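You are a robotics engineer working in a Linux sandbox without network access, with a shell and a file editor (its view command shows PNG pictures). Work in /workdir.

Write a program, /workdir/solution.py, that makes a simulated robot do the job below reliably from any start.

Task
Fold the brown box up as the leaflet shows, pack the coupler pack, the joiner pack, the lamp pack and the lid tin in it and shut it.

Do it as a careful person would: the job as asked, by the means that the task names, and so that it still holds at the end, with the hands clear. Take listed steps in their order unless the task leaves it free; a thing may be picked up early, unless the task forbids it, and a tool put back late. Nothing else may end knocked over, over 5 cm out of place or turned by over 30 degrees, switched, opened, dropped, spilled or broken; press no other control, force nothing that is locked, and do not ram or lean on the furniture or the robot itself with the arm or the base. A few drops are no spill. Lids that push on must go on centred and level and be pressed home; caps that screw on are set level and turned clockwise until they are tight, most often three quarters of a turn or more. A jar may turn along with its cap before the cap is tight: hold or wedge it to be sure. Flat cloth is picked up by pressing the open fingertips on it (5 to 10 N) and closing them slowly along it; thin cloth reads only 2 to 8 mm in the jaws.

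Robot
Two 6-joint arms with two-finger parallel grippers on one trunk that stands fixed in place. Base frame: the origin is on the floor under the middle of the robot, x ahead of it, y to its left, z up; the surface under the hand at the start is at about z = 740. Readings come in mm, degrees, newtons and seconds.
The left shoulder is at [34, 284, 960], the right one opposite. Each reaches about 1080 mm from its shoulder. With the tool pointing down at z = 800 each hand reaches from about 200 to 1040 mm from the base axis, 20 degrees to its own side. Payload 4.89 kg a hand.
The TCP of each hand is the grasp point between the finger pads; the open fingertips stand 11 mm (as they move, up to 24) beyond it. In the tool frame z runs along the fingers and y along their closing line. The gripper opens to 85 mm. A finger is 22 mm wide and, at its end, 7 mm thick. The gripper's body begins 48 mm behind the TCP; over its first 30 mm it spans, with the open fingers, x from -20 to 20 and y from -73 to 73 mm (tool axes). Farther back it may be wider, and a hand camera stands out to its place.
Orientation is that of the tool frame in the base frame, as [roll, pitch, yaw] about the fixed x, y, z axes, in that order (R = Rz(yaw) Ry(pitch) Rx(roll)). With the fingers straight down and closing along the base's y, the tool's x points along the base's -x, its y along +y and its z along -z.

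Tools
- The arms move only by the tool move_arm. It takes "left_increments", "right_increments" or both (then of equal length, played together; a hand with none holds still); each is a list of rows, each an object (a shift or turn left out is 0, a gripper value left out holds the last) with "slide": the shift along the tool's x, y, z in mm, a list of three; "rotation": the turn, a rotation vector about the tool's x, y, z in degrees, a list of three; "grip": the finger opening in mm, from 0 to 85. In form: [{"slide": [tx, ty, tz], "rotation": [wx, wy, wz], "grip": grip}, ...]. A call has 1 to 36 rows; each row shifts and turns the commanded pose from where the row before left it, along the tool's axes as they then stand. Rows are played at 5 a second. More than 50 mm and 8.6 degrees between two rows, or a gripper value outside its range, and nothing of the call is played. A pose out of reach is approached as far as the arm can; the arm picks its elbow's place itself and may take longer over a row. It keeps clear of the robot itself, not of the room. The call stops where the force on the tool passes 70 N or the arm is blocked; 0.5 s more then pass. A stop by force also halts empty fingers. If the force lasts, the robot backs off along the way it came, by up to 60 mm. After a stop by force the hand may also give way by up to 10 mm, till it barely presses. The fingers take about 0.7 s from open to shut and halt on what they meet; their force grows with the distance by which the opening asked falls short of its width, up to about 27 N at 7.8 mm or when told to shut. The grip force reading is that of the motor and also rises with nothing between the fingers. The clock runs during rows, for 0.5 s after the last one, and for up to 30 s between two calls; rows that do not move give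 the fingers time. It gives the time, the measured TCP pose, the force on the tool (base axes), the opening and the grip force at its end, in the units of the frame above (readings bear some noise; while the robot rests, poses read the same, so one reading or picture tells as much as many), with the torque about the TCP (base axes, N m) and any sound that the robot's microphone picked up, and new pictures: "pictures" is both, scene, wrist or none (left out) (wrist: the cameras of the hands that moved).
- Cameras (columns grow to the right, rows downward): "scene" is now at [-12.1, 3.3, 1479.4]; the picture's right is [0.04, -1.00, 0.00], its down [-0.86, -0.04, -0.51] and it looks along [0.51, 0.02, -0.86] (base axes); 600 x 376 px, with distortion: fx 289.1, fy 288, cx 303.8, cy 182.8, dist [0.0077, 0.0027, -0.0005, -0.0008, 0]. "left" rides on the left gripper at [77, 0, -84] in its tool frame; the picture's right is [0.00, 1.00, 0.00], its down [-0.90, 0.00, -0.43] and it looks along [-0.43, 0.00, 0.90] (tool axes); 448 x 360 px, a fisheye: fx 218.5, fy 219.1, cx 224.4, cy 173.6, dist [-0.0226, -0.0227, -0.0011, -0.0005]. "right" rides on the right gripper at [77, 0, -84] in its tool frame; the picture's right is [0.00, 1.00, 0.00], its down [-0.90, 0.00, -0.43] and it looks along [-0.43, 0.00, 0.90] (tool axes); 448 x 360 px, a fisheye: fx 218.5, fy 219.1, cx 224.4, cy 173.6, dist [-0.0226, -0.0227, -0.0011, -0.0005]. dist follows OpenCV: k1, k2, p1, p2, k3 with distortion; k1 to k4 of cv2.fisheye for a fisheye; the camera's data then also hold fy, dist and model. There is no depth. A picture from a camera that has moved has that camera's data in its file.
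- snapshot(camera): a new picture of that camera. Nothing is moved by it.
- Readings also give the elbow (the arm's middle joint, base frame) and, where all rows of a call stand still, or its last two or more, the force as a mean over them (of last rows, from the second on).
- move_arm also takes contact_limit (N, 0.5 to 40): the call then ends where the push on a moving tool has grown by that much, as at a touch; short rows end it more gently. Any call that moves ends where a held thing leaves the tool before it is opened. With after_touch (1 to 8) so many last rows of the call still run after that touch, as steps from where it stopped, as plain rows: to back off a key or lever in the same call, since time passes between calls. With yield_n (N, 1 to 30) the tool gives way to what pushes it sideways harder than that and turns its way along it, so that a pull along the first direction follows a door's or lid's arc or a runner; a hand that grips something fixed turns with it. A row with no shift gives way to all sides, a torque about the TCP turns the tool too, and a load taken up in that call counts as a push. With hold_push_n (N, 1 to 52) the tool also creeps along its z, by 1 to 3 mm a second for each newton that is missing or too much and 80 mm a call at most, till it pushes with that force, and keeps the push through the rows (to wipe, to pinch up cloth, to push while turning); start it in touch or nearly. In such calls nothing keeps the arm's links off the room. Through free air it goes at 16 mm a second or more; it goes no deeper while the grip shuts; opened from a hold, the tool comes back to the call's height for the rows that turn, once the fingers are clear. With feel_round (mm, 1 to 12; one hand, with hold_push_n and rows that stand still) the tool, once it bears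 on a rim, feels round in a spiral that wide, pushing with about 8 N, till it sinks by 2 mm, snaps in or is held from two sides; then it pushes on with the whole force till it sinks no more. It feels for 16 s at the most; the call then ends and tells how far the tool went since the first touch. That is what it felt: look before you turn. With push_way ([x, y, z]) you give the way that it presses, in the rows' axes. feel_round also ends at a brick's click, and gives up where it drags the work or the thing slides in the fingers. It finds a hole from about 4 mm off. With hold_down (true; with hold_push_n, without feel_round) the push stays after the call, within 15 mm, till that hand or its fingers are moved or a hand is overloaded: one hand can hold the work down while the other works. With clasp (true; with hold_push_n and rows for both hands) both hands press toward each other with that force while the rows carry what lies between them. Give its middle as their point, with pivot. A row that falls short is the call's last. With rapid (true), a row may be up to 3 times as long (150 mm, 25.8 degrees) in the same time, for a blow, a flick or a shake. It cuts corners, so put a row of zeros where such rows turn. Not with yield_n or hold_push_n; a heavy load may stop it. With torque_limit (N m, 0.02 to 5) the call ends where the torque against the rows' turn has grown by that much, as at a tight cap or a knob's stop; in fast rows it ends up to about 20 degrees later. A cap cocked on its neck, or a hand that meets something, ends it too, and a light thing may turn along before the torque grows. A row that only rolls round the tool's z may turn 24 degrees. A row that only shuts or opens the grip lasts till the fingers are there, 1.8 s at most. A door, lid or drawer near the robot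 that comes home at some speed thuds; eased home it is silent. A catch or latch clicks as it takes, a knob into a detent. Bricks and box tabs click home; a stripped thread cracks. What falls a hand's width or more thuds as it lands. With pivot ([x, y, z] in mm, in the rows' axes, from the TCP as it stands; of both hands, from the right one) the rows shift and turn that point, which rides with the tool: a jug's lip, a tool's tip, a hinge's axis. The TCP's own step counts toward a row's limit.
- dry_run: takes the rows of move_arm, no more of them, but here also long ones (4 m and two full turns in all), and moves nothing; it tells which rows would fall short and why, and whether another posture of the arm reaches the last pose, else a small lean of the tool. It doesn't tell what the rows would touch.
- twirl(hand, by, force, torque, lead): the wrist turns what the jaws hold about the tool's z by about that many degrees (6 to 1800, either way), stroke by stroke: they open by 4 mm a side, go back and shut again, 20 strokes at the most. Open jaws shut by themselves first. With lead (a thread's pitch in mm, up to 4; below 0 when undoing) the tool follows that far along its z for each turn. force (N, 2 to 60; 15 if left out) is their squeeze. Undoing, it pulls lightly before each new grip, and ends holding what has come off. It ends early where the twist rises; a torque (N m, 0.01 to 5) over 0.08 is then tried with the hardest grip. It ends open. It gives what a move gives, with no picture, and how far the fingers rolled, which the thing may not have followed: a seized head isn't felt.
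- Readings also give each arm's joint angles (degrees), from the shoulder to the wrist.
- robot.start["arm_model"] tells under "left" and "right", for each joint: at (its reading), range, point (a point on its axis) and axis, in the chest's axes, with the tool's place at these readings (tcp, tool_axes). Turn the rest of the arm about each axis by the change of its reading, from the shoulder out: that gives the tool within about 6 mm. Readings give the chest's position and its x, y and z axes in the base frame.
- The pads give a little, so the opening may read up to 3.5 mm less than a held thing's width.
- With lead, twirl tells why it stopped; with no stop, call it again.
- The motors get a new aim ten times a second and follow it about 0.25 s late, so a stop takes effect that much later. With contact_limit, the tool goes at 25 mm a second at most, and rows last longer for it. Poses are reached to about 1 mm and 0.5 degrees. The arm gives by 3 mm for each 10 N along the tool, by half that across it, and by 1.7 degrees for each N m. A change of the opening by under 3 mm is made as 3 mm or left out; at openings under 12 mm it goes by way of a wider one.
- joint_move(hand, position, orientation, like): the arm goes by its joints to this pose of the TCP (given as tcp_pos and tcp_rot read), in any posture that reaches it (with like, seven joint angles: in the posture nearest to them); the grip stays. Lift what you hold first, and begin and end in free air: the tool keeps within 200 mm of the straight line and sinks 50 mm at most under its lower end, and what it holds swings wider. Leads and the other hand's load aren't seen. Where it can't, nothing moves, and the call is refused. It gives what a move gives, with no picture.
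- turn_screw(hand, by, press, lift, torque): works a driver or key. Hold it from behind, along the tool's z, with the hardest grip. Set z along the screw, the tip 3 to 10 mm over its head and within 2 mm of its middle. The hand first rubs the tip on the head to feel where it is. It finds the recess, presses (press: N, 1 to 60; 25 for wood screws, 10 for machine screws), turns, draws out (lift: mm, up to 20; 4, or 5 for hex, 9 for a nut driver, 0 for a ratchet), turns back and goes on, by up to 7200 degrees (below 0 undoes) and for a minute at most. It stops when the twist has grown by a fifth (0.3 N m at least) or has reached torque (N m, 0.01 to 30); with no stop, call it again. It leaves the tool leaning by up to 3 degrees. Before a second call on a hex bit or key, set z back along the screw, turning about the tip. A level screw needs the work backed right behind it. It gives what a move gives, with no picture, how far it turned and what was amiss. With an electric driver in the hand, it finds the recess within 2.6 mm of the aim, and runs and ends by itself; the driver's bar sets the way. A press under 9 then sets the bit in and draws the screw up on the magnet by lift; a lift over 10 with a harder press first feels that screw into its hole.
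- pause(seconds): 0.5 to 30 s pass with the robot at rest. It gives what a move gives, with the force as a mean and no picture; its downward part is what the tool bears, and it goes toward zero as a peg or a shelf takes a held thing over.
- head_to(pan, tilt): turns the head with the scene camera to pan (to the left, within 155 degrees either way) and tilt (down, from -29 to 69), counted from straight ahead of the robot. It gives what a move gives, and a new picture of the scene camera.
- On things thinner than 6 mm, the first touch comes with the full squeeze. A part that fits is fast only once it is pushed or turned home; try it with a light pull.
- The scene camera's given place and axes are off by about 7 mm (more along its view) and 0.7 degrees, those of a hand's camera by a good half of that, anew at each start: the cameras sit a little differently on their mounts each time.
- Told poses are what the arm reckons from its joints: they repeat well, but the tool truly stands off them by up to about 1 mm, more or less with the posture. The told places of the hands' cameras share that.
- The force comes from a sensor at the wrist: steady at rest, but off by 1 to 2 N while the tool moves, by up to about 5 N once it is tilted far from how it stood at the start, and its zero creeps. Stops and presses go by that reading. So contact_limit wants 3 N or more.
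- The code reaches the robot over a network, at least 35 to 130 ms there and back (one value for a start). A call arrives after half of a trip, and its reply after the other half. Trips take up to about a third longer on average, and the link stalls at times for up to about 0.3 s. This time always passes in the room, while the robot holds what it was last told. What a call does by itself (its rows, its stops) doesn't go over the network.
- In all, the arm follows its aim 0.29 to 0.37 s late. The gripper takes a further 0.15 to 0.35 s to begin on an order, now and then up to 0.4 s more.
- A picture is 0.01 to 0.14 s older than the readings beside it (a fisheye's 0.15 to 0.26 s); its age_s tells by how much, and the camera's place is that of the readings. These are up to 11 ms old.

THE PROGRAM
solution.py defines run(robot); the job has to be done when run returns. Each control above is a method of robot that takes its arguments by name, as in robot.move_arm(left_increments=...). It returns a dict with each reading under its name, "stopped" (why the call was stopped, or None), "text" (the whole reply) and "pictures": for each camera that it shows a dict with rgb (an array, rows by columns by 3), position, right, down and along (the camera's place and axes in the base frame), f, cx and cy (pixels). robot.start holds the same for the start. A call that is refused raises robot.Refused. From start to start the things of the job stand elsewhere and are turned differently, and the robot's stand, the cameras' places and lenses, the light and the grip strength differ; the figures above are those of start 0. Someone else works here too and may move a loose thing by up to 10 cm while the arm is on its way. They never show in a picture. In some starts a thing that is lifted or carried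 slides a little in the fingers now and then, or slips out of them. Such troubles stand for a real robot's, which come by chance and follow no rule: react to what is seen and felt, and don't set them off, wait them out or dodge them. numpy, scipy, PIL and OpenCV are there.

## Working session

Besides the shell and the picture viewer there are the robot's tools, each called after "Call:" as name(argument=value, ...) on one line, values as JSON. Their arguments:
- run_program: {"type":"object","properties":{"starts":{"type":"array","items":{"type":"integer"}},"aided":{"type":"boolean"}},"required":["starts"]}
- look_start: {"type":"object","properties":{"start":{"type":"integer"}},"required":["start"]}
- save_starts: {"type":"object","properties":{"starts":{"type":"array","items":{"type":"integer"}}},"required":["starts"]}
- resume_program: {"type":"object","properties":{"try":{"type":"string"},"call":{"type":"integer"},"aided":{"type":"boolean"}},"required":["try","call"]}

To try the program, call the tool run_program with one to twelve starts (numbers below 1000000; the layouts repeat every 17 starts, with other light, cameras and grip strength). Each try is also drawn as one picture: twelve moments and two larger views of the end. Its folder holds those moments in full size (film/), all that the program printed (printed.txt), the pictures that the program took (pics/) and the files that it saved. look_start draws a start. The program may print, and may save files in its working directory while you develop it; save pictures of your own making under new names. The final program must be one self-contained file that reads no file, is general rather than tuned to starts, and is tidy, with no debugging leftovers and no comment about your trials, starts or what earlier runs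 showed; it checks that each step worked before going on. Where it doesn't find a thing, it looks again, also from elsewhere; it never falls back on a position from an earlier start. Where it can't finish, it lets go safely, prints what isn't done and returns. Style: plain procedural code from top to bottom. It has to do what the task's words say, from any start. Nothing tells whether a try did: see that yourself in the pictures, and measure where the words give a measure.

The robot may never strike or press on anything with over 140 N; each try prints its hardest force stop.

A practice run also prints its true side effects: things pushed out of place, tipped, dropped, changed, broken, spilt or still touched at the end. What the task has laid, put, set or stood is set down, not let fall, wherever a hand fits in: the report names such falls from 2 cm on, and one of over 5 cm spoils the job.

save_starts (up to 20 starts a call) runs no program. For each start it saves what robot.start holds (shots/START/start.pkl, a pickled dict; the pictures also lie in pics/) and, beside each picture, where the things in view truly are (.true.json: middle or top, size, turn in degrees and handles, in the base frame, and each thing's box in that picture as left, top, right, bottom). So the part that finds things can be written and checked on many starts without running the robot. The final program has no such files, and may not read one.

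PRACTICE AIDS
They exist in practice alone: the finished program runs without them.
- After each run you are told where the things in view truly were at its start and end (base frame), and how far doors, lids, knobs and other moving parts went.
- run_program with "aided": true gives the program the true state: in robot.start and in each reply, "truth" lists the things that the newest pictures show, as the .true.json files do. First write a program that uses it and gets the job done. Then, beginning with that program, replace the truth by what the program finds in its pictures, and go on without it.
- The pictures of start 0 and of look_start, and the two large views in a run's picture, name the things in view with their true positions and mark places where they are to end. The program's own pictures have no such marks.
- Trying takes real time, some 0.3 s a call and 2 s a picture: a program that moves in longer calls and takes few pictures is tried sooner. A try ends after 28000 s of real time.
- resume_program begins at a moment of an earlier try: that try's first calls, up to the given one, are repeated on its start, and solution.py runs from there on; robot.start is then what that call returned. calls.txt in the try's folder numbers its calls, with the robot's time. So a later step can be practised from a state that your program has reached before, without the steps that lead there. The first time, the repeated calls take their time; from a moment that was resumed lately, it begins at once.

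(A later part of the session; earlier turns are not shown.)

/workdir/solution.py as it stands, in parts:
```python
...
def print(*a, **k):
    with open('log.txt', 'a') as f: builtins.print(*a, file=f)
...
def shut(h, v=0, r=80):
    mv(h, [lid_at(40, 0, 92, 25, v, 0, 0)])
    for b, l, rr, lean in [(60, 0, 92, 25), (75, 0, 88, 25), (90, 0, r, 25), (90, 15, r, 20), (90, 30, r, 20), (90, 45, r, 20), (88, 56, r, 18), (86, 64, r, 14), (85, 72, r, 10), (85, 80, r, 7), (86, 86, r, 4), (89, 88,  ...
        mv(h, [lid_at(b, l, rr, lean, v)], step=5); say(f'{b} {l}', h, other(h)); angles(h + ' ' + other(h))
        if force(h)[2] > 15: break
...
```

```bash
mkdir -p /workdir/src; cd /workdir/src; cat > a_base.py <<'EOF'
"""Fold the mailer box from its flat blank, pack four small things in it and shut it.

Lengths are in mm and angles in degrees. Most places are given in the box's own frame: its origin lies on the
table under the middle of the box's floor, u points toward the lid, v to the left of that and z up.
"""
import cv2
import numpy as np
from scipy import ndimage
from scipy.optimize import least_squares
from scipy.spatial.transform import Rotation

TABLE = 740.0
SAFE = 115.0                      # fingertips travel at this height over the table
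UP = np.array([0.0, 0.0, 1.0])
DOWN = np.diag([-1.0, 1.0, -1.0])
SHOULDER = {'left': np.array([34.0, 284.0]), 'right': np.array([34.0, -284.0])}
HANDS = ('left', 'right')

S = {}                            # what the program knows at the moment


# ---------------------------------------------------------------- geometry

def sind(a):
    return np.sin(np.radians(a))


def cosd(a):
    return np.cos(np.radians(a))


def wrap(a, span=360):
    return (a + span / 2) % span - span / 2


def unit(a):
    return np.array([cosd(a), sind(a), 0.0])


def bearing(d):
    return np.degrees(np.arctan2(d[1], d[0]))


def turn(rotvec):
    return Rotation.from_rotvec(np.radians(rotvec)).as_matrix()


def turn_of(R):
    return np.degrees(Rotation.from_matrix(R).as_rotvec())


def rz(a):
    return turn(UP * a)


def set_box(pose):
    """Take pose (x, y, heading) as the box's frame."""
    S['box'] = np.array(pose, float)
    S['origin'], S['axes'] = np.array([pose[0], pose[1], TABLE]), rz(pose[2])


def to_base(p):
    return S['origin'] + np.asarray(p, float) @ S['axes'].T


def to_box(p):
    return (np.asarray(p, float) - S['origin']) @ S['axes']


def tool(camera, toward=0, lean=0):
    """Fingers down, the hand's camera on the side `camera`, the hand's body leaning to the side `toward`."""
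    return turn(unit(toward + 90) * lean) @ rz(camera - 180) @ DOWN


def finger_reach(opening):
    """How far the fingertips stand beyond the TCP."""
    return float(np.interp(opening, [0, 20, 40, 60, 75, 85], [23.9, 23.9, 22.3, 18.8, 14.6, 11.0]))


def other(hand):
    return 'left' if hand == 'right' else 'right'


# ---------------------------------------------------------------- arms

def note(reply):
    S['reply'] = reply
    S['clicks'] += sum(line.count('click') for line in reply['text'].splitlines() if 'heard' in line)
    return reply


def pose(hand):
    R = Rotation.from_euler('xyz', S['reply'][hand + '_tcp_rot'], degrees=True).as_matrix()
    return np.array(S['reply'][hand + '_tcp_pos'], float), R


def width(hand):
    return S['reply'][hand + '_width']


def tip(hand):
    p, R = pose(hand)
    return to_box(p + R[:, 2] * finger_reach(width(hand)))


def force(hand):
    return np.array(S['reply'][hand + '_contact_force']) @ S['axes']


def aim_from_reading(hand):
    """Reckon the pose that the arm is aiming at from where it stands and how far it gives under its load."""
    p, R = pose(hand)
    load = np.array(S['reply'][hand + '_contact_force'])
    if np.linalg.norm(load) > 2.5:
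        p = p - R @ (np.array([0.15, 0.15, 0.3]) * (load @ R))
    S['aim'][hand] = (p, R)


def wrist_and_lean(hand, p, R):
    """Split an orientation into the camera's bearing, counted so that the wrist never has to pass its stop, and a lean."""
    axis = np.cross(UP, -R[:, 2])
    lean = axis * np.degrees(np.arccos(np.clip(-R[2, 2], -1, 1))) / max(np.linalg.norm(axis), 1e-9)
    stop = bearing((p - 250 * R[:, 2])[:2] - SHOULDER[hand])
    return stop + (bearing((turn(-lean) @ R)[:, 0]) - stop) % 360, lean


def wrist_room(hand, place, R):
    """How many degrees the wrist has left before its stop, in a pose given in the box's frame."""
    p, R = to_base(place), S['axes'] @ R
    stop = bearing((p - 250 * R[:, 2])[:2] - SHOULDER[hand])
    return abs(wrap(wrist_and_lean(hand, p, R)[0] - stop))


def facing(hand, place, camera, toward=0, lean=0):
    """The orientation asked for, or the same with the camera on the far side where the wrist can't take it."""
    R = tool(camera, toward, lean)
    return R if wrist_room(hand, place, R) > 25 else tool(camera + 180, toward, lean)


def rows_along(hand, path, step):
    """Rows for move_arm along a path of (fingertip place, orientation, opening) in the box's frame."""
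    p0, R0 = S['aim'][hand]
    rows = []
    for place, R, opening in path:
        R1 = S['axes'] @ R
        p1 = to_base(place) - R1[:, 2] * finger_reach(opening)
        (a0, lean0), (a1, lean1) = wrist_and_lean(hand, p0, R0), wrist_and_lean(hand, p1, R1)
        swing = np.hypot(a1 - a0, np.linalg.norm(lean1 - lean0))
        n = int(max(1, np.ceil(np.linalg.norm(p1 - p0) / step), np.ceil(swing / 7.5)))
        shift, opening0 = (p1 - p0) / n, S['opening'][hand]
        for k in np.arange(1, n + 1) / n:
            Rk = turn(lean0 + k * (lean1 - lean0)) @ rz(a0 + k * (a1 - a0) - 180) @ DOWN
            rows.append({'slide': (shift @ R0).tolist(), 'rotation': turn_of(R0.T @ Rk).tolist(),
                         'grip': float(opening0 + k * (opening - opening0))})
            R0 = Rk
        p0, S['opening'][hand] = p1, opening
    return rows


def follow_rows(hand, rows):
    """Keep track of the arm's aim through rows that it has played; in free air, readings correct the reckoning."""
    p, R = S['aim'][hand]
    for row in rows:
        p, R = p + R @ row.get('slide', [0, 0, 0]), R @ turn(row.get('rotation', [0, 0, 0]))
    if np.linalg.norm(force(hand)) < 1.8 and tip(hand)[2] > 6 or tip(hand)[2] > SAFE - 10 and np.linalg.norm(force(hand)) < 5:
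        at, turned = pose(hand)
        off, askew = at - p, turn_of(R.T @ turned)
        p = p + off * (1 if np.linalg.norm(off) > 1.6 else 0.3)
        R = R @ turn(askew * (1 if np.linalg.norm(askew) > 0.7 else 0.3))
    S['aim'][hand] = (p, R)


def play(rows, **options):
    """Play rows for one or both hands. Returns why the robot stopped, or None."""
    count = max(len(r) for r in rows.values())
    for first in range(0, count, 36):
        part = {hand: (r + [{}] * (count - len(r)))[first:first + 36] for hand, r in rows.items()}
        reply = note(S['robot'].move_arm(**{hand + '_increments': r for hand, r in part.items()}, **options))
        if reply['stopped']:
            for hand in HANDS:
                aim_from_reading(hand)
            return reply['stopped']
        for hand, r in part.items():
            follow_rows(hand, r)
    return None


def move(hand, path, step=10, **options):
    return play({hand: rows_along(hand, path, step)}, **options)


def wait(seconds):
    note(S['robot'].pause(seconds=seconds))


def aimed(hand):
    """The fingertip place and orientation that the arm is aiming at, in the box's frame."""
    p, R = S['aim'][hand]
    return to_box(p + R[:, 2] * finger_reach(S['opening'][hand])), S['axes'].T @ R


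def rise(hand, height=SAFE):
    place, R = aimed(hand)
    if place[2] < height - 1:
        for _ in range(3):
            if not move(hand, [((place[0], place[1], height), R, S['opening'][hand])], 25):
                break


def travel(hand, place, R, opening):
    """Go up, across and down to a place in free air, and make sure of getting there."""
    place = np.array(place, float)
    rise(hand, S['clear'])
    for _ in range(3):
        path = [((place[0], place[1], max(place[2], S['clear'])), R, opening), (place, R, opening)]
        move(hand, path[1:] if place[2] >= S['clear'] else path, 35)
        if np.linalg.norm(tip(hand) - place) < 4:
            return
    raise RuntimeError(f'the {hand} hand could not reach its place')


def park(*hands):
    """Take hands out of the way, each to its own side."""
    for hand in hands:
        rise(hand, S['clear'])
    rows = {}
    for hand in hands:
        side = 1 if hand == 'left' else -1
        place = to_box([np.clip(S['box'][0] - 40, 380, 480), S['box'][1] + 290 * side, TABLE + 170])
        rows[hand] = rows_along(hand, [(place, tool(125 * side - S['box'][2]), S['opening'][hand])], 35)
    play(rows)


def bear_down(hand, newtons):
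    """Press straight down, and keep pressing while the other hand works."""
    R = S['aim'][hand][1]
    play({hand: [{}] * 4}, hold_push_n=newtons, hold_down=True, push_way=(-R[2]).tolist())
    aim_from_reading(hand)
    S['aim'][hand] = (S['aim'][hand][0], R)
EOF
cat > c_fold.py <<'EOF'


# ---------------------------------------------------------------- folding

def hold_flat(hand, u, v, R, newtons):
    """Pin a flat part of the card to the table."""
    travel(hand, (u, v, 70), R, 20)
    move(hand, [((u, v, 10), R, 20)], 12)
    bear_down(hand, newtons)
    say('hold', hand)


def catch_edge(hand, edge, out, R, opening, preload):
    """Set the fingertips on the table beside an edge and press their sides against it.

    Returns the place aimed at and the place where the edge was felt."""
    n = unit(out)
    p = np.array([edge[0], edge[1], 0.0]) + 16 * n
    travel(hand, p + UP * 50, R, opening)
    move(hand, [(p + UP * 4, R, opening)])
    free = force(hand)
    p = p - UP * 0.5
    for j in range(5):
        move(hand, [(p, R, opening)])
        if (force(hand) - free)[2] > 1.5:
            break
        p = p - UP * 0.8
    p = p - 6 * n
    for i in range(8):
        move(hand, [(p, R, opening)])
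        push = (force(hand) - free) @ n
        if push > preload - 1.5:
            break
        p = p - n * min(3, (preload - push) / 3)
    say(f'catch {j} {i} edge off {(tip(hand) - 11 * n - [edge[0], edge[1], 0]) @ n:.1f}', hand)
    return p, tip(hand) - 11 * n


def lift_panel(hand, hinge, out, length, R, opening, preload, end=80):
    """Break a flat panel's crease by carrying its edge up on the sides of the fingers. Returns where the hinge was felt."""
    n = unit(out)
    p, edge = catch_edge(hand, np.array([hinge[0], hinge[1], 0.0]) + n * length, out, R, opening, preload)
    arc = [p - n * length * (1 - cosd(a)) + UP * length * sind(a) for a in np.linspace(0, end, int(end / 6) + 1)[1:]]
    move(hand, [(q, R, opening) for q in arc], 20)
    say('lifted', hand)
    move(hand, [(arc[-1] + 8 * n + 8 * UP, R, opening), (p + 10 * n + UP * (length + 5), R, opening)], 15)
    return edge - n * length


def overfold(hand, hinge, out, length, R, opening, start, end, dwell, overlap=12, height=0.0):
    """Push a raised panel well past upright and hold it there, so that it springs back to about upright.

    Returns the force with which it pushed back."""
    n, foot = unit(out), np.array([hinge[0], hinge[1], height])

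    def at(a):
        if a <= 90:
            return foot + n * (length * cosd(a) + 1.5 * sind(a) + 11) + UP * (length * sind(a) - overlap)
        r = length - overlap
        return foot + n * (r * cosd(a) + 1.5 * sind(a) + 11) + UP * (1.5 + r * sind(a) - 1.5 * cosd(a))

    behind = foot + n * (length + 16)
    move(hand, [(behind + UP * (length + 5), R, opening), (behind + UP * max(2, length * sind(start) - overlap), R, opening)])
    free = force(hand)
    move(hand, [(at(a), R, opening) for a in np.linspace(start, end, int((end - start) / 8) + 2)], 15)
    wait(dwell)
    push = (force(hand) - free) @ (n * sind(end) - UP * cosd(end))
    say(f'overfolded {push:.1f}', hand)
    back = [at(a) for a in np.linspace(end, 0.4 * end, 8)[1:]]
    move(hand, [(q, R, opening) for q in back + [back[-1] + 8 * n + 40 * UP]], 15)
    return push


def hold_for_side(s):
    """The hand from the far side pins the floor, so that the other is free to work on side s."""
    park(S['hand'][s])
    hold_flat(S['hand'][-s], 0, -45 * s, facing(S['hand'][-s], (0, -45 * s, 0), -90 * s, -90 * s, 15), 27)
    find_box(S['hand'][s])


def fold_side(s):
    hand = S['hand'][s]
    R = facing(hand, (0, 130 * s, 0), 90 * s)
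    hinge = lift_panel(hand, (0, 91.5 * s), 90 * s, 45, R, 50, 11)
    overfold(hand, hinge, 90 * s, 45, R, 50, 38, 138, 15)
    S['angles']['side', s] = 81
    dbg('side')


def fold_ear(s, e, end=157):
    """Sweep the ear at the front (e = -1) or back (e = 1) end of side s inward."""
    hand = S['hand'][s]
    camera = bearing(facing(hand, (0, 100 * s, 0), 90 * s)[:, 0])

    def at(a, gap=0):
        along, n = np.array([cosd(a), -sind(a)]), np.array([sind(a), cosd(a)])
        c = np.array([55.7, 93.5]) + 35 * along + n * (1.5 + 11 * abs(n[1]) + 10 * abs(n[0]) + gap)
        return np.array([e * c[0], s * c[1], 12.0]), tool(camera, bearing([e * n[0], s * n[1]]), 9 * cosd(a) + 9), 0

    p, R, _ = at(0, 14)
    travel(hand, p + UP * 58, R, 0)
    move(hand, [(p, R, 0)] + [at(a) for a in np.linspace(0, end, 17)], 15)
    wait(3)
    say('ear', hand)
    p, R, _ = at(end - 30)
    move(hand, [at(end - 15), (p, R, 0), (p + UP * 58, R, 0)], 20)
    S['angles']['ear', s, e] = 88


def true_up_side(s):
    """Folding the ears drags the side outward; push it upright again."""
    hand = S['hand'][s]
    R = facing(hand, (0, 130 * s, 0), 90 * s)
    travel(hand, (0, 125 * s, 70), R, 30)
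    move(hand, [((0, 125 * s, 33), R, 30), ((0, 111 * s, 33), R, 30)], 15)
    move(hand, [((0, 102.5 * s, 33), R, 30)], 5)
    move(hand, [((0, 120 * s, 35), R, 30), ((0, 125 * s, 70), R, 30)], 15)
    dbg('trued')


def crease_front():
    """Fold the inner wall over, then raise the front wall as far as it stays by itself."""
    m = S['mirror']
    hand, holder = S['hand'][-m], S['hand'][m]
    park(hand)
    hold_flat(holder, 20, 12 * m, facing(holder, (20, 12 * m, 0), 45 * m, 45 * m, 22), 28)
    find_box(hand)
    R = facing(hand, (-140, 0, 0), 180)
    hinge = lift_panel(hand, (-108, 0), 180, 44, R, 36, 12)
    overfold(hand, (hinge[0] + 0.9, 0), 180, 42, R, 36, 30, 165, 5, height=4)
    dbg('inner')
    lift_panel(hand, (-59.3, 0), 180, 51, R, 36, 9)
    S['angles'].update({'front': 38, 'top': 10, 'inner': 82})
    dbg('front')


def roll_front():
    """Take the front wall and the inner wall between the jaws, and pinch them together over the ears."""
    m = S['mirror']
    hand, v = S['hand'][-m], -15 * m
    camera = bearing(facing(hand, (-60, v, 0), -90 * m, 180, 30)[:, 0])

    def at(u, z, lean, opening):
        """The pose with the outer fingertip at (u, z)."""
        return np.array([u + opening / 2 * cosd(lean), v, z + opening / 2 * sind(lean)]), tool(camera, 180, lean), opening

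    def scoop(a, lean, opening):
        r, depth = (36, 0) if 90 - a <= lean else (53, 17)
        return at(-59.3 - r * cosd(a) - 1.5 * sind(a) + depth * sind(lean),
                  1.5 + r * sind(a) - 1.5 * cosd(a) - depth * cosd(lean), lean, opening)

    p, R, opening = at(-103, 14, 30, 74)
    travel(hand, p - R[:, 2] * 60, R, opening)
    move(hand, [(p, R, opening)], 15)
    say('straddle', hand)
    move(hand, [scoop(a, np.interp(a, [35, 80], [30, 42]), np.interp(a, [35, 80], [74, 62])) for a in range(35, 90, 6)])
    say('scooped', hand); dbg('scooped', hand)
    for stage in [(-62, 35, 42, 40), (-62, 35, 33, 38), (-62, 35, 19, 33), (-61.5, 34, 3, 26), (-61.3, 27, 0, 21),
                  (-61, 22, 0, 16), (-61, 19, 0, 12), (-61, 17, 0, 8), (-60, 16, 0, 3), (-59.5, 14.5, 0, 0)]:
        move(hand, [at(*stage)], 4)
        say(f'{stage}', hand)
        if np.linalg.norm(force(hand)) > 32:
            return False
    dbg('pinched', hand)
    return width(hand) < 14


def press_tabs_home():
    """While one hand pinches the front wall, the other presses on its top till the tabs click into the floor."""
    m = S['mirror']
    pincher, hand = S['hand'][-m], S['hand'][m]
    u, v = tip(pincher)[0] - 0.5, 65 * m
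    R = facing(hand, (u, v, 50), 90 * m, 90 * m, 25)
    place, held = aimed(hand)
    move(hand, [((place[0], place[1], 90), held, 20)], 20)
    move(hand, [((20, 80 * m, 90), R, 0), ((u, v, 80), R, 0), ((u, v, 60), R, 0)], 20)
    free = force(hand)
    for z in (54, 50, 46, 43, 40, 37, 34):
        move(hand, [((u, v, z), R, 0)], 2)
        say(f'press {z} clicks {S["clicks"]}', hand, pincher)
        if S['clicks'] >= 2 or (force(hand) - free)[2] > 50:
            break
    move(hand, [((u, v, 80), R, 0)])
    dbg('pressed', pincher)


def let_go_of_front():
    hand = S['hand'][-S['mirror']]
    place, R = tip(hand), aimed(hand)[1]
    move(hand, [(place, R, 28)])
    move(hand, [((place[0], place[1], 70), R, 28)])


def fold_flap():
    """The flap is left a little short of upright: its springback against the inner wall is what keeps the lid shut."""
    m = S['mirror']
    hand, holder = S['hand'][m], S['hand'][-m]
    park(hand)
    hold_flat(holder, 120, 0, facing(holder, (120, 0, 0), 180, 180, 25), 32)
    find_box(hand)
    R = facing(hand, (240, 0, 0), 180)
    hinge = lift_panel(hand, (212.4, 0), 0, 36.2, R, 36, 14)
    overfold(hand, hinge, 0, 36.2, R, 36, 38, 140, 10, overlap=9)
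    S['angles']['flap'] = 81
    dbg('flap')


def fold_wing(s):
    hand, holder = S['hand'][s], S['hand'][-s]
    park(hand)
    hold_flat(holder, 160, -35 * s, facing(holder, (160, -35 * s, 0), -90 * s, -90 * s, 15), 30)
    find_box(hand)
    R = facing(hand, (172, 120 * s, 0), 90 * s)
    hinge = lift_panel(hand, (172, 87.5 * s), 90 * s, 35.5, R, 14, 11)
    overfold(hand, hinge, 90 * s, 36, R, 14, 38, 168, 3, overlap=9)
    S['angles']['wing', s] = 94
    dbg('wing')


def hold_front_wall():
    """Press on top of the front wall. The fingers' inner side just covers the wall, as a guide for the flap."""
    m = S['mirror']
    hand = S['hand'][-m]
    R = facing(hand, (-60, -35 * m, 50), 180, -90 * m, 20)
    travel(hand, (-60, -35 * m, 75), R, 0)
    move(hand, [((-60, -35 * m, 56), R, 0)])
    bear_down(hand, 20)
    say('wall hold', hand)


def behind_lid(back, lid, r, lean, camera, v, opening, sideways=0.0):
    """The pose in which the fingers' sides bear on the lid's outside, r from its hinge, with the back wall and lid so folded."""
    t = back + lid
    along, n = np.array([cosd(t), sind(t)]), np.array([sind(t), -cosd(t)])
    p = np.array([59.3 + 45 * cosd(back), 1.5 + 45 * sind(back)]) + r * along + 1.5 * n
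    if t < 90 - lean:
        p = p + (108 - r) * (along - [sind(lean), cosd(lean)])
    p = p + 11 * np.array([cosd(lean), -sind(lean)])
    return np.array([p[0], v, p[1]]), turn([-sideways, 0, 0]) @ tool(camera, 0, lean), opening


def raise_back_wall():
    m = S['mirror']
    hand, v = S['hand'][m], -20 * m
    park(hand)
    hold_front_wall()
    find_box(hand)
    R = facing(hand, (200, v, 0), 180)
    camera = bearing(R[:, 0])
    lift_panel(hand, (59.3, v), 0, 154.6, R, 36, 7, end=62, standoff=26)
    dbg('back lifted')
    p, R, _ = behind_lid(15, 0, 92, 25, camera, v, 36)
    move(hand, [((235, v, 140), R, 36), ((235, v, p[2] + 25), R, 36), (p + [15, 0, 0], R, 36)], 25)
    move(hand, [behind_lid(b, 0, 92, 25, camera, v, 36) for b in range(15, 91, 5)], 20)
    wait(8)
    say('back up', hand)
    move(hand, [behind_lid(b, 0, 92, 25, camera, v, 36) for b in range(85, 29, -5)], 20)
    S['angles'].update({'back': 42, 'lid': 5})
    S['clear'] = 165
    dbg('back up')


def shut_lid():
    m = S['mirror']
    hand, guide, v = S['hand'][m], S['hand'][-m], 30 * m
    park(hand)
    hold_front_wall()
    find_box(hand)
    camera = bearing(facing(hand, (100, v, 100), 180)[:, 0])

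    def at(back, lid, r, lean):
        return behind_lid(back, lid, r, lean, camera, v, 0, m * np.interp(lid, [0, 30], [0, 12]))

    p, R, _ = at(25, 0, 92, 25)
    travel(hand, p + [25, 0, 30], R, 0)
    move(hand, [(p + [10, 0, 0], R, 0)] + [at(b, 0, 92, 25) for b in range(25, 80, 10)] + [at(90, 0, 84, 25)], 15)
    move(hand, [at(90, lid, 84, 20) for lid in (10, 20, 30, 38, 45)])
    free = force(hand)
    for lid, lean in [(50, 20), (54, 19), (58, 17), (63, 14), (69, 10), (75, 10)]:
        move(hand, [at(90, lid, 84, lean)], 4)
        say(f'lid {lid}', hand, guide); dbg('', hand)
        if np.linalg.norm(force(hand) - free) > 14:
            return False
    place, R = tip(guide), aimed(guide)[1]
    move(guide, [(place + [-2, 0, 3], R, 0), (place + [-30, -10 * m, 12], R, 0)])
    move(hand, [at(90, lid, 84, lean) for lid, lean in [(80, 7), (84, 4), (87, 2), (90, 0)]], 4)
    place, R = aimed(hand)
    free = force(hand)
    for z in (44, 40, 37, 35, 33):
        move(hand, [((place[0], place[1], z), R, 0)], 3)
        say(f'press {z}', hand)
        if (force(hand) - free)[2] > 21:
            break
    wait(15)
    dbg('pressed', hand)
    move(hand, [((place[0], place[1], 50), R, 0)], 2)
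    move(hand, [((place[0], place[1], 70), R, 0)], 5)
    return True
EOF
python3 - <<'EOF'
s=open('c_fold.py').read()
s=s.replace("def catch_edge(hand, edge, out, R, opening, preload):","def catch_edge(hand, edge, out, R, opening, preload, standoff):")
s=s.replace("p = np.array([edge[0], edge[1], 0.0]) + 16 * n","p = np.array([edge[0], edge[1], 0.0]) + standoff * n")
s=s.replace("    p = p - 6 * n\n","    p = p - (standoff - 10) * n\n")
s=s.replace("opening, preload, end=80):","opening, preload, end=80, standoff=16):").replace("out, R, opening, preload)\n","out, R, opening, preload, standoff)\n")
open('c_fold.py','w').write(s)
EOF
cat > d_pack.py <<'EOF'


# ---------------------------------------------------------------- packing

def grasp_pose(hand, name, place, heading):
    """An orientation that closes the jaws along the thing's length, with the camera clear of the lid and of what stands behind."""
    choices = np.arange(0, 360, 30) if name == 'lid tin' else [heading + 90, heading - 90]

    def merit(camera):
        at = place + 77 * unit(camera)
        from_lid = np.hypot(max(60 - at[0], at[0] - 210, 0), max(abs(at[1]) - 90, 0))
        return min(from_lid, 45) + min(wrist_room(hand, place, tool(camera)), 30) * 2 - 10 * cosd(camera + S['box'][2])

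    return tool(max(choices, key=merit))


def pack(name):
    length = THINGS[name]['size'][0]
    place, heading = find_thing(name)
    hand = 'left' if to_base(place)[1] > S['box'][1] else 'right'
    park(other(hand))
    R = grasp_pose(hand, name, place, heading)
    opening = min(85, length + 18)
    travel(hand, (place[0], place[1], 60), R, opening)
    look_at_thing(hand, name)
    move(hand, [((place[0], place[1], 6), R, opening)])
    tcp = 6 + finger_reach(opening) - finger_reach(length)
    move(hand, [((place[0], place[1], 5), R, length)]); say('closing', hand)
    play({hand: [{'grip': length - 9}]}); say('gripped', hand)
    S['opening'][hand] = length - 9
    u, v = THINGS[name]['slot']
    R = facing(hand, (u, v, 0), 180)
    travel(hand, (u, v, 80), R, length - 9); say('carried', hand)
    look_at_thing(hand, name)
    move(hand, [((u, v, 18), R, length - 9)])
    move(hand, [((u, v, 2), R, length - 9)], 3, contact_limit=3); say('set down', hand)
    place = tip(hand)
    move(hand, [(place, R, length + 5)]); say('opened', hand)
    move(hand, [((place[0], place[1], 70), R, length + 5)], 15)
    look_at_thing(hand, name)
EOF
cat > e_job.py <<'EOF'


# ---------------------------------------------------------------- the job

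THINGS = {
    'coupler pack': {'size': (62, 40, 19), 'slot': (27, 35)},
    'lid tin': {'size': (45, 45, 18), 'slot': (27, -41)},
    'joiner pack': {'size': (60, 36, 18), 'slot': (-21, 36)},
    'lamp pack': {'size': (52, 38, 19), 'slot': (-21, -39)},
}


def job():
    survey()
    left_side = 1 if cosd(S['box'][2]) > 0 else -1
    S['hand'] = {left_side: 'left', -left_side: 'right'}
    m = S['mirror'] = left_side if sind(S['box'][2] - 6) > 0 else -left_side
    hold_for_side(-m)
    fold_side(-m)
    hold_for_side(m)
    fold_side(m)
    for s in (m, -m):
        if s != m:
            hold_for_side(s)
        fold_ear(s, -1)
        fold_ear(s, 1)
        true_up_side(s)
    crease_front()
    if not roll_front():
        raise RuntimeError('roll')
    press_tabs_home()
    let_go_of_front()
    if S['clicks'] < 2:
        raise RuntimeError('no clicks')
    S['angles'].update({'front': 89.5, 'top': 78.5, 'inner': 100.5, ('side', 1): 89, ('side', -1): 89})
    park(*HANDS); find_box(*HANDS)
    fold_flap()
    fold_wing(m)
    fold_wing(-m)
    park(*HANDS); find_box(*HANDS)
    raise_back_wall()
    park(*HANDS); find_box(*HANDS)
    for name in THINGS:
        pack(name)
    park(*HANDS); find_box(*HANDS)
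    if not shut_lid():
        raise RuntimeError('lid jam')
    park(*HANDS); find_box(*HANDS)
    dbg('end')


def run(robot):
    S.update(robot=robot, clicks=0, aim={}, clear=SAFE, angles={})
    set_box((450, 0, 0))
    note(robot.start)
    S['opening'] = {hand: min(85.0, width(hand)) for hand in HANDS}
    for hand in HANDS:
        aim_from_reading(hand)
    try:
        job()
    except RuntimeError as trouble:
        print('Not done:', trouble)
        log('NOT DONE', trouble); say('fail', *HANDS); dbg('fail', 'left right scene')
EOF
cat > z_dev.py <<'EOF'


# ---------------------------------------------------------------- DEV
import pickle
np.set_printoptions(precision=1, suppress=True, linewidth=200)
def log(*a):
    with open('log.txt', 'a') as f: print(*a, file=f)
def say(msg, *hs):
    r = S['reply']
    log(f"[{r['time_s']:.0f}] {msg}", *[f"| {h[0]} {tip(h)} F{force(h)} w{width(h):.0f}" for h in hs], ('STOP ' + r['stopped'][:80]) if r.get('stopped') else '')
SHORT = lambda n: ''.join(w[0] for w in n[10:].split()).upper() if n[10:] not in ('lid', 'lid flap') else n[10:].split()[-1]
def truth(cams):
    T = {}; pics = {}
    for c in cams:
        r = S['robot'].snapshot(camera=c); pics[c] = r['pictures'][c]
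        for t in r.get('truth', []): T[t['name']] = t
    return T, pics
def dbg(msg, cams='scene'):
    if not DEBUG: return
    T, _ = truth(cams.split()); b = T.get('brown box')
    log('    ', msg, ' '.join(f"{SHORT(n)}={t['now']:.0f}" for n, t in sorted(T.items()) if 'now' in t and 'box' in n and abs(t['now']) > 1.5), *(('box', to_box(b['centre'])[:2], round(wrap(b['yaw'] + 90 - S['box'][2], 180), 1)) if b else ()))
def keep(tag, pics, T):
    S['n'] = S.get('n', 0) + 1
    pickle.dump({'pics': pics, 'T': T, 'box': S['box'], 'angles': dict(S['angles']), 'poses': {h: pose(h) for h in HANDS}, 'w': {h: width(h) for h in HANDS}}, open(f"d{S['n']:02d}_{tag}.pkl", 'wb'))
DEBUG = True
EOF
cat > b_truth.py <<'EOF'


# ---------------------------------------------------------------- TRUTH STUBS
def view(hand, u, v, camera, height=270, lean=22):
    """The pose from which the hand's camera, standing on the side `camera`, looks at (u, v)."""
    R = tool(camera, camera, lean)
    eye = np.array([u, v, height]) + unit(camera) * height * np.tan(np.radians(lean + 8))
    return eye - R @ [77, 0, -84 - finger_reach(85)], R, 85
def from_truth(T):
    b = T.get('brown box')
    if b: set_box((b['centre'][0], b['centre'][1], S['box'][2] + wrap(b['yaw'] + 90 - S['box'][2], 180)))
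def survey():
    T = {t['name']: t for t in S['robot'].start['truth']}
    b = T['brown box']; w = [t for n, t in T.items() if 'wing' in n or 'back ear' in n]
    d = np.mean([t['centre'] for t in w], 0) - b['centre']
    a = b['yaw'] + 90
    if cosd(a - bearing(d)) < 0: a += 180
    set_box((b['centre'][0], b['centre'][1], wrap(a))); S['T0'] = T
    log('box', S['box']); keep('start', S['robot'].start['pictures'], T)
    for hand in HANDS:
        park(other(hand)); side = 1 if hand == 'left' else -1
        for k, world in enumerate((60 * side, 150 * side, 240 * side)):
            travel(hand, *view(hand, 45, 0, world - S['box'][2], 300, 5))
            wait(0.5); T, pics = truth([hand]); keep('cal', pics, T)
def find_box(*hands):
    for hand in hands:
        s = 1 if S['hand'][1] == hand else -1
        if len(hands) == 1: travel(hand, *view(hand, 45, 0, 90 * s))
        else:
            travel(hand, *view(hand, 45, 0, 90 * s, 290, 30))
    wait(0.5)
    T, pics = truth(HANDS + ('scene',)); keep('find', pics, T); old = S['box']; from_truth(T)
    log('   find', S['box'] - old, 'brown box' in T)
def find_thing(name):
    T, pics = truth(('scene',)); keep('thing', pics, T)
    t = T.get(name) or S['T0'][name]
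    return to_box(t['centre']), t['yaw'] - S['box'][2]
def look_at_thing(hand, name):
    wait(0.5)
    T, pics = truth((hand,)); keep('near', pics, T); t = T.get(name)
    if t: log('    ', name, to_box(t['centre']), round(wrap(t['yaw'] - S['box'][2], 180)), t['tilt'])
EOF
cat > ../dev/build.sh <<'EOF'
#!/bin/bash
cd /workdir/src; cat "$@" > ../solution.py; python3 -m py_compile ../solution.py && python3 -m pyflakes ../solution.py 2>/dev/null
EOF
chmod +x ../dev/build.sh; ../dev/build.sh a_base.py b_truth.py c_fold.py d_pack.py e_job.py z_dev.py; nproc
```

```text
2
```

Call:
run_program(starts=[0,1,2], aided=true)

```text
start 0: the program ran to its end; ended at 295 s after 164 calls; force stops 0; side effects: spares box is still touched; spares box front is still touched; spares box inner is still touched; picture: runs/043_start0/film.png
truly, at the start (base frame, mm): brown box middle [433.0, -70.0, 741.0], turned -86.0 degrees; coupler pack middle [382.0, 185.0, 749.0], turned -80.0 degrees; brown box inside top [435.0, -70.0, 743.0], turned -86.0 degrees; joiner pack middle [504.0, 131.0, 749.0], turned 135.0 degrees; lamp pack middle [571.0, -254.0, 749.0], turned -46.0 degrees; lid tin middle [400.0, -284.0, 749.0], turned 128.0 degrees; folded red t-shirt middle [390.0, -487.0, 771.0], turned 1.0 degrees; brown box left back ear middle [506.0, 49.0, 741.0], turned to 0.0 degrees (shut 90.0, open 0.0); folded red t-shirt middle [397.0, -477.0, 750.0], turned -1.0 degrees; brown box left lid wing middle [587.0, 44.0, 741.0], turned to 0.0 degrees (shut 90.0, open 0.0); brown box left side middle [426.0, 44.0, 741.0], turned to 0.0 degrees (shut 90.0, open 0.0); brown box right back ear middle [522.0, -178.0, 741.0], turned to 0.0 degrees (shut 90.0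, open 0.0); brown box right side middle [441.0, -184.0, 741.0], turned to 0.0 degrees (shut 90.0, open 0.0); brown box right lid wing middle [601.0, -162.0, 741.0], turned to 0.0 degrees (shut 90.0, open 0.0); brown box left front ear middle [341.0, 38.0, 741.0], turned to -0.0 degrees (shut 90.0, open 0.0); brown box right front ear middle [357.0, -189.0, 741.0], turned to -0.0 degrees (shut 90.0, open 0.0)
truly, at the end (base frame, mm): brown box middle [438.0, -71.0, 741.0], turned -86.0 degrees; coupler pack middle [382.0, 185.0, 749.0], turned -80.0 degrees; brown box inside top [440.0, -71.0, 743.0], turned -86.0 degrees; joiner pack middle [504.0, 131.0, 749.0], turned 135.0 degrees; lamp pack middle [571.0, -254.0, 749.0], turned -46.0 degrees; lid tin middle [400.0, -284.0, 749.0], turned 128.0 degrees; brown box wall top middle [382.0, -75.0, 786.0], turned to 97.9 degrees (shut 90.0, open 0.0); brown box inner wall middle [394.0, -74.0, 765.0], turned to 60.1 degrees (shut 90.0, open 0.0); brown box front wall middle [379.0, -75.0, 764.0], turned to 88.6 degrees (shut 90.0, open 0.0); brown box right back ear middle [499.0, -132.0, 763.0], turned to 88.0 degrees (shut 90.0, open 0.0); brown box back wall middle [520.0, -65.0, 741.0], turned to 0.2 degrees (shut 90.0, open 0.0); brown box right side middle [444.0, -162.0, 764.0], turned to 90.9 degrees (shut 90.0, open 0.0); brown box right front ear middle [387.0, -137.0, 764.0], turned to 89.5 degrees (shut 90.0, open 0.0); brown box left back ear middle [490.0, -1.0, 763.0], turned to 87.6 degrees (shut 90.0, open 0.0); brown box left side middle [432.0, 20.0, 764.0], turned to 90.9 degrees (shut 90.0, open 0.0); brown box lid middle [596.0, -60.0, 742.0], turned to -0.2 degrees (shut 90.0, open 0.0)
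truly, parts that move: brown box left back ear turns from 90 (shut) to 0 (open) degrees: 0 at the start, -2.9 to 154 on the way, 87.6 at the end; brown box left lid wing turns from 90 (shut) to 0 (open) degrees: 0 at the start, 0 to 0 on the way, -0 at the end; brown box left side turns from 90 (shut) to 0 (open) degrees: 0 at the start, 0 to 135.8 on the way, 90.9 at the end; brown box right back ear turns from 90 (shut) to 0 (open) degrees: 0 at the start, -3.8 to 155.3 on the way, 88 at the end; brown box right side turns from 90 (shut) to 0 (open) degrees: 0 at the start, 0 to 136.3 on the way, 90.9 at the end; brown box right lid wing turns from 90 (shut) to 0 (open) degrees: 0 at the start, 0 to 0 on the way, -0 at the end; brown box left front ear turns from 90 (shut) to 0 (open) degrees: -0 at the start, -2.9 to 154 on the way, 89.5 at the end; brown box right front ear turns from 90 (shut) to 0 (open) degrees: -0 at the start, -3.8 to 154.6 on the way, 89.5 at the end
Not done: roll

start 1: the program ran to its end; ended at 301 s after 163 calls; force stops 0; side effects: spares box is still touched; spares box front is still touched; spares box inner is still touched; picture: runs/043_start1/film.png
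truly, at the start (base frame, mm): brown box middle [463.0, -20.0, 741.0], turned 118.0 degrees; coupler pack middle [286.0, 218.0, 749.0], turned 138.0 degrees; brown box inside top [462.0, -20.0, 743.0], turned 118.0 degrees; joiner pack middle [288.0, 105.0, 749.0], turned -80.0 degrees; lamp pack middle [556.0, -216.0, 749.0], turned -88.0 degrees; lid tin middle [251.0, -219.0, 749.0], turned -34.0 degrees; box leaflet middle [784.0, 63.0, 873.0], turned -92.0 degrees; brown box inner wall middle [580.0, 44.0, 741.0], turned to 0.0 degrees (shut 90.0, open 0.0); brown box right front ear middle [483.0, 121.0, 741.0], turned to -0.0 degrees (shut 90.0, open 0.0); red t-shirt middle [734.0, -550.0, 743.0], its own corners (two of the hem, then the upper outer ends) [[474.0, -368.0, 742.0], [474.0, -732.0, 745.0], [861.0, -824.0, 745.0], [861.0, -276.0, 743.0]], the middle of its top edge [958.0, -550.0, 742.0], 100% lying open; brown box wall top middle [558.0, 32.0, 741.0], turned to -0.0 degrees (shut 90.0, open 0.0); brown box front wall middle [535.0, 19.0, 741.0], turned to -0.0 degrees (shut 90.0, open 0.0); brown box right side middle [409.0, 81.0, 741.0], turned to 0.0 degrees (shut 90.0, open 0.0); brown box left front ear middle [592.0, -80.0, 741.0], turned to -0.0 degrees (shut 90.0, open 0.0); folded red t-shirt middle [340.0, -437.0, 771.0], turned 1.0 degrees; folded red t-shirt middle [347.0, -428.0, 750.0], turned -1.0 degrees
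truly, at the end (base frame, mm): brown box middle [467.0, -19.0, 741.0], turned 118.0 degrees; coupler pack middle [286.0, 218.0, 749.0], turned 138.0 degrees; brown box inside top [466.0, -20.0, 743.0], turned 118.0 degrees; joiner pack middle [288.0, 105.0, 749.0], turned -80.0 degrees; lid tin middle [251.0, -219.0, 749.0], turned -34.0 degrees; brown box wall top middle [517.0, 8.0, 786.0], turned to 97.2 degrees (shut 90.0, open 0.0); brown box inner wall middle [507.0, 2.0, 765.0], turned to 61.1 degrees (shut 90.0, open 0.0); brown box front wall middle [520.0, 9.0, 764.0], turned to 88.6 degrees (shut 90.0, open 0.0); brown box left back ear middle [448.0, -103.0, 763.0], turned to 87.5 degrees (shut 90.0, open 0.0); brown box back wall middle [395.0, -58.0, 741.0], turned to 0.2 degrees (shut 90.0, open 0.0); brown box left side middle [510.0, -99.0, 764.0], turned to 91.6 degrees (shut 90.0, open 0.0); brown box left front ear middle [546.0, -47.0, 763.0], turned to 89.6 degrees (shut 90.0, open 0.0); brown box right back ear middle [387.0, 12.0, 763.0], turned to 87.9 degrees (shut 90.0, open 0.0); brown box right side middle [424.0, 61.0, 764.0], turned to 91.6 degrees (shut 90.0, open 0.0); brown box lid middle [328.0, -94.0, 742.0], turned to -0.2 degrees (shut 90.0, open 0.0); brown box left lid wing middle [375.0, -186.0, 742.0], turned to 0.0 degrees (shut 90.0, open 0.0)
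truly, parts that move: brown box inner wall turns from 90 (shut) to 0 (open) degrees: 0 at the start, 0 to 61.1 on the way, 61.1 at the end; brown box right front ear turns from 90 (shut) to 0 (open) degrees: -0 at the start, -2.7 to 154.3 on the way, 89.6 at the end; brown box wall top turns from 90 (shut) to 0 (open) degrees: -0 at the start, -0 to 139.8 on the way, 97.2 at the end; brown box front wall turns from 90 (shut) to 0 (open) degrees: -0 at the start, -0.1 to 88.6 on the way, 88.6 at the end; brown box right side turns from 90 (shut) to 0 (open) degrees: 0 at the start, 0 to 135.7 on the way, 91.6 at the end; brown box left front ear turns from 90 (shut) to 0 (open) degrees: -0 at the start, -2.3 to 155.6 on the way, 89.6 at the end; brown box left lid wing turns from 90 (shut) to 0 (open) degrees: 0 at the start, 0 to 0 on the way, 0 at the end; brown box left back ear turns from 90 (shut) to 0 (open) degrees: 0 at the start, -2.3 to 153.6 on the way, 87.5 at the end
  return _methods._mean(a, axis=axis, dtype=dtype,
  ret = ret.dtype.type(ret / rcount)
Not done: roll

start 2: the program ran to its end; ended at 305 s after 176 calls; force stops 0; side effects: spares box front is still touched; spares box inner is still touched; picture: runs/043_start2/film.png
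truly, at the start (base frame, mm): brown box middle [372.0, 27.0, 741.0], turned -70.0 degrees; coupler pack middle [302.0, 203.0, 749.0], turned -159.0 degrees; brown box inside top [374.0, 27.0, 743.0], turned -70.0 degrees; joiner pack middle [432.0, 297.0, 749.0], turned 121.0 degrees; lamp pack middle [457.0, -174.0, 749.0], turned -81.0 degrees; lid tin middle [259.0, -192.0, 749.0], turned 74.0 degrees; brown box right back ear middle [487.0, -53.0, 741.0], turned to 0.0 degrees (shut 90.0, open 0.0); brown box right lid wing middle [558.0, -17.0, 741.0], turned to 0.0 degrees (shut 90.0, open 0.0); brown box right side middle [410.0, -81.0, 741.0], turned to 0.0 degrees (shut 90.0, open 0.0); box leaflet middle [809.0, 41.0, 873.0], turned -82.0 degrees; brown box left lid wing middle [489.0, 178.0, 741.0], turned to 0.0 degrees (shut 90.0, open 0.0); brown box right front ear middle [331.0, -109.0, 741.0], turned to -0.0 degrees (shut 90.0, open 0.0); brown box lid middle [521.0, 80.0, 741.0], turned to -0.0 degrees (shut 90.0, open 0.0); brown box back wall middle [449.0, 54.0, 741.0], turned to -0.0 degrees (shut 90.0, open 0.0); brown box lid flap middle [589.0, 104.0, 741.0], turned to 0.0 degrees (shut 90.0, open 0.0); brown box left back ear middle [410.0, 161.0, 741.0], turned to 0.0 degrees (shut 90.0, open 0.0)
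truly, at the end (base frame, mm): brown box middle [364.0, 19.0, 775.0], turned -69.0 degrees; coupler pack middle [302.0, 203.0, 749.0], turned -159.0 degrees; brown box inside top [366.0, 20.0, 777.0], turned -69.0 degrees; lamp pack middle [457.0, -174.0, 749.0], turned -81.0 degrees; lid tin middle [259.0, -192.0, 749.0], turned 74.0 degrees; brown box wall top middle [310.0, 6.0, 829.0], turned to 42.4 degrees (shut 90.0, open 0.0); brown box inner wall middle [326.0, 10.0, 814.0], turned to 96.6 degrees (shut 90.0, open 0.0); brown box front wall middle [309.0, 2.0, 804.0], turned to 85.5 degrees (shut 90.0, open 0.0); brown box left front ear middle [290.0, 63.0, 796.0], turned to 89.2 degrees (shut 90.0, open 0.0); brown box right front ear middle [336.0, -56.0, 814.0], turned to 89.2 degrees (shut 90.0, open 0.0); brown box left side middle [333.0, 108.0, 785.0], turned to 87.7 degrees (shut 90.0, open 0.0); brown box right side middle [398.0, -63.0, 810.0], turned to 87.7 degrees (shut 90.0, open 0.0); brown box left back ear middle [394.0, 104.0, 783.0], turned to 88.2 degrees (shut 90.0, open 0.0); brown box right back ear middle [442.0, -20.0, 801.0], turned to 87.0 degrees (shut 90.0, open 0.0); brown box back wall middle [440.0, 47.0, 767.0], turned to 1.2 degrees (shut 90.0, open 0.0); brown box lid middle [512.0, 73.0, 761.0], turned to 1.1 degrees (shut 90.0, open 0.0)
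truly, parts that move: brown box right back ear turns from 90 (shut) to 0 (open) degrees: 0 at the start, -3.9 to 153.2 on the way, 87 at the end; brown box right lid wing turns from 90 (shut) to 0 (open) degrees: 0 at the start, 0 to 0 on the way, 0 at the end; brown box right side turns from 90 (shut) to 0 (open) degrees: 0 at the start, 0 to 136.3 on the way, 87.7 at the end; brown box left lid wing turns from 90 (shut) to 0 (open) degrees: 0 at the start, 0 to 0 on the way, -0 at the end; brown box right front ear turns from 90 (shut) to 0 (open) degrees: -0 at the start, -3.9 to 154.5 on the way, 89.2 at the end; brown box lid turns from 90 (shut) to 0 (open) degrees: -0 at the start, -0.1 to 1.1 on the way, 1.1 at the end; brown box back wall turns from 90 (shut) to 0 (open) degrees: -0 at the start, -0.3 to 1.2 on the way, 1.2 at the end; brown box lid flap turns from 90 (shut) to 0 (open) degrees: 0 at the start, 0 to 0 on the way, 0 at the end
Not done: no clicks
```

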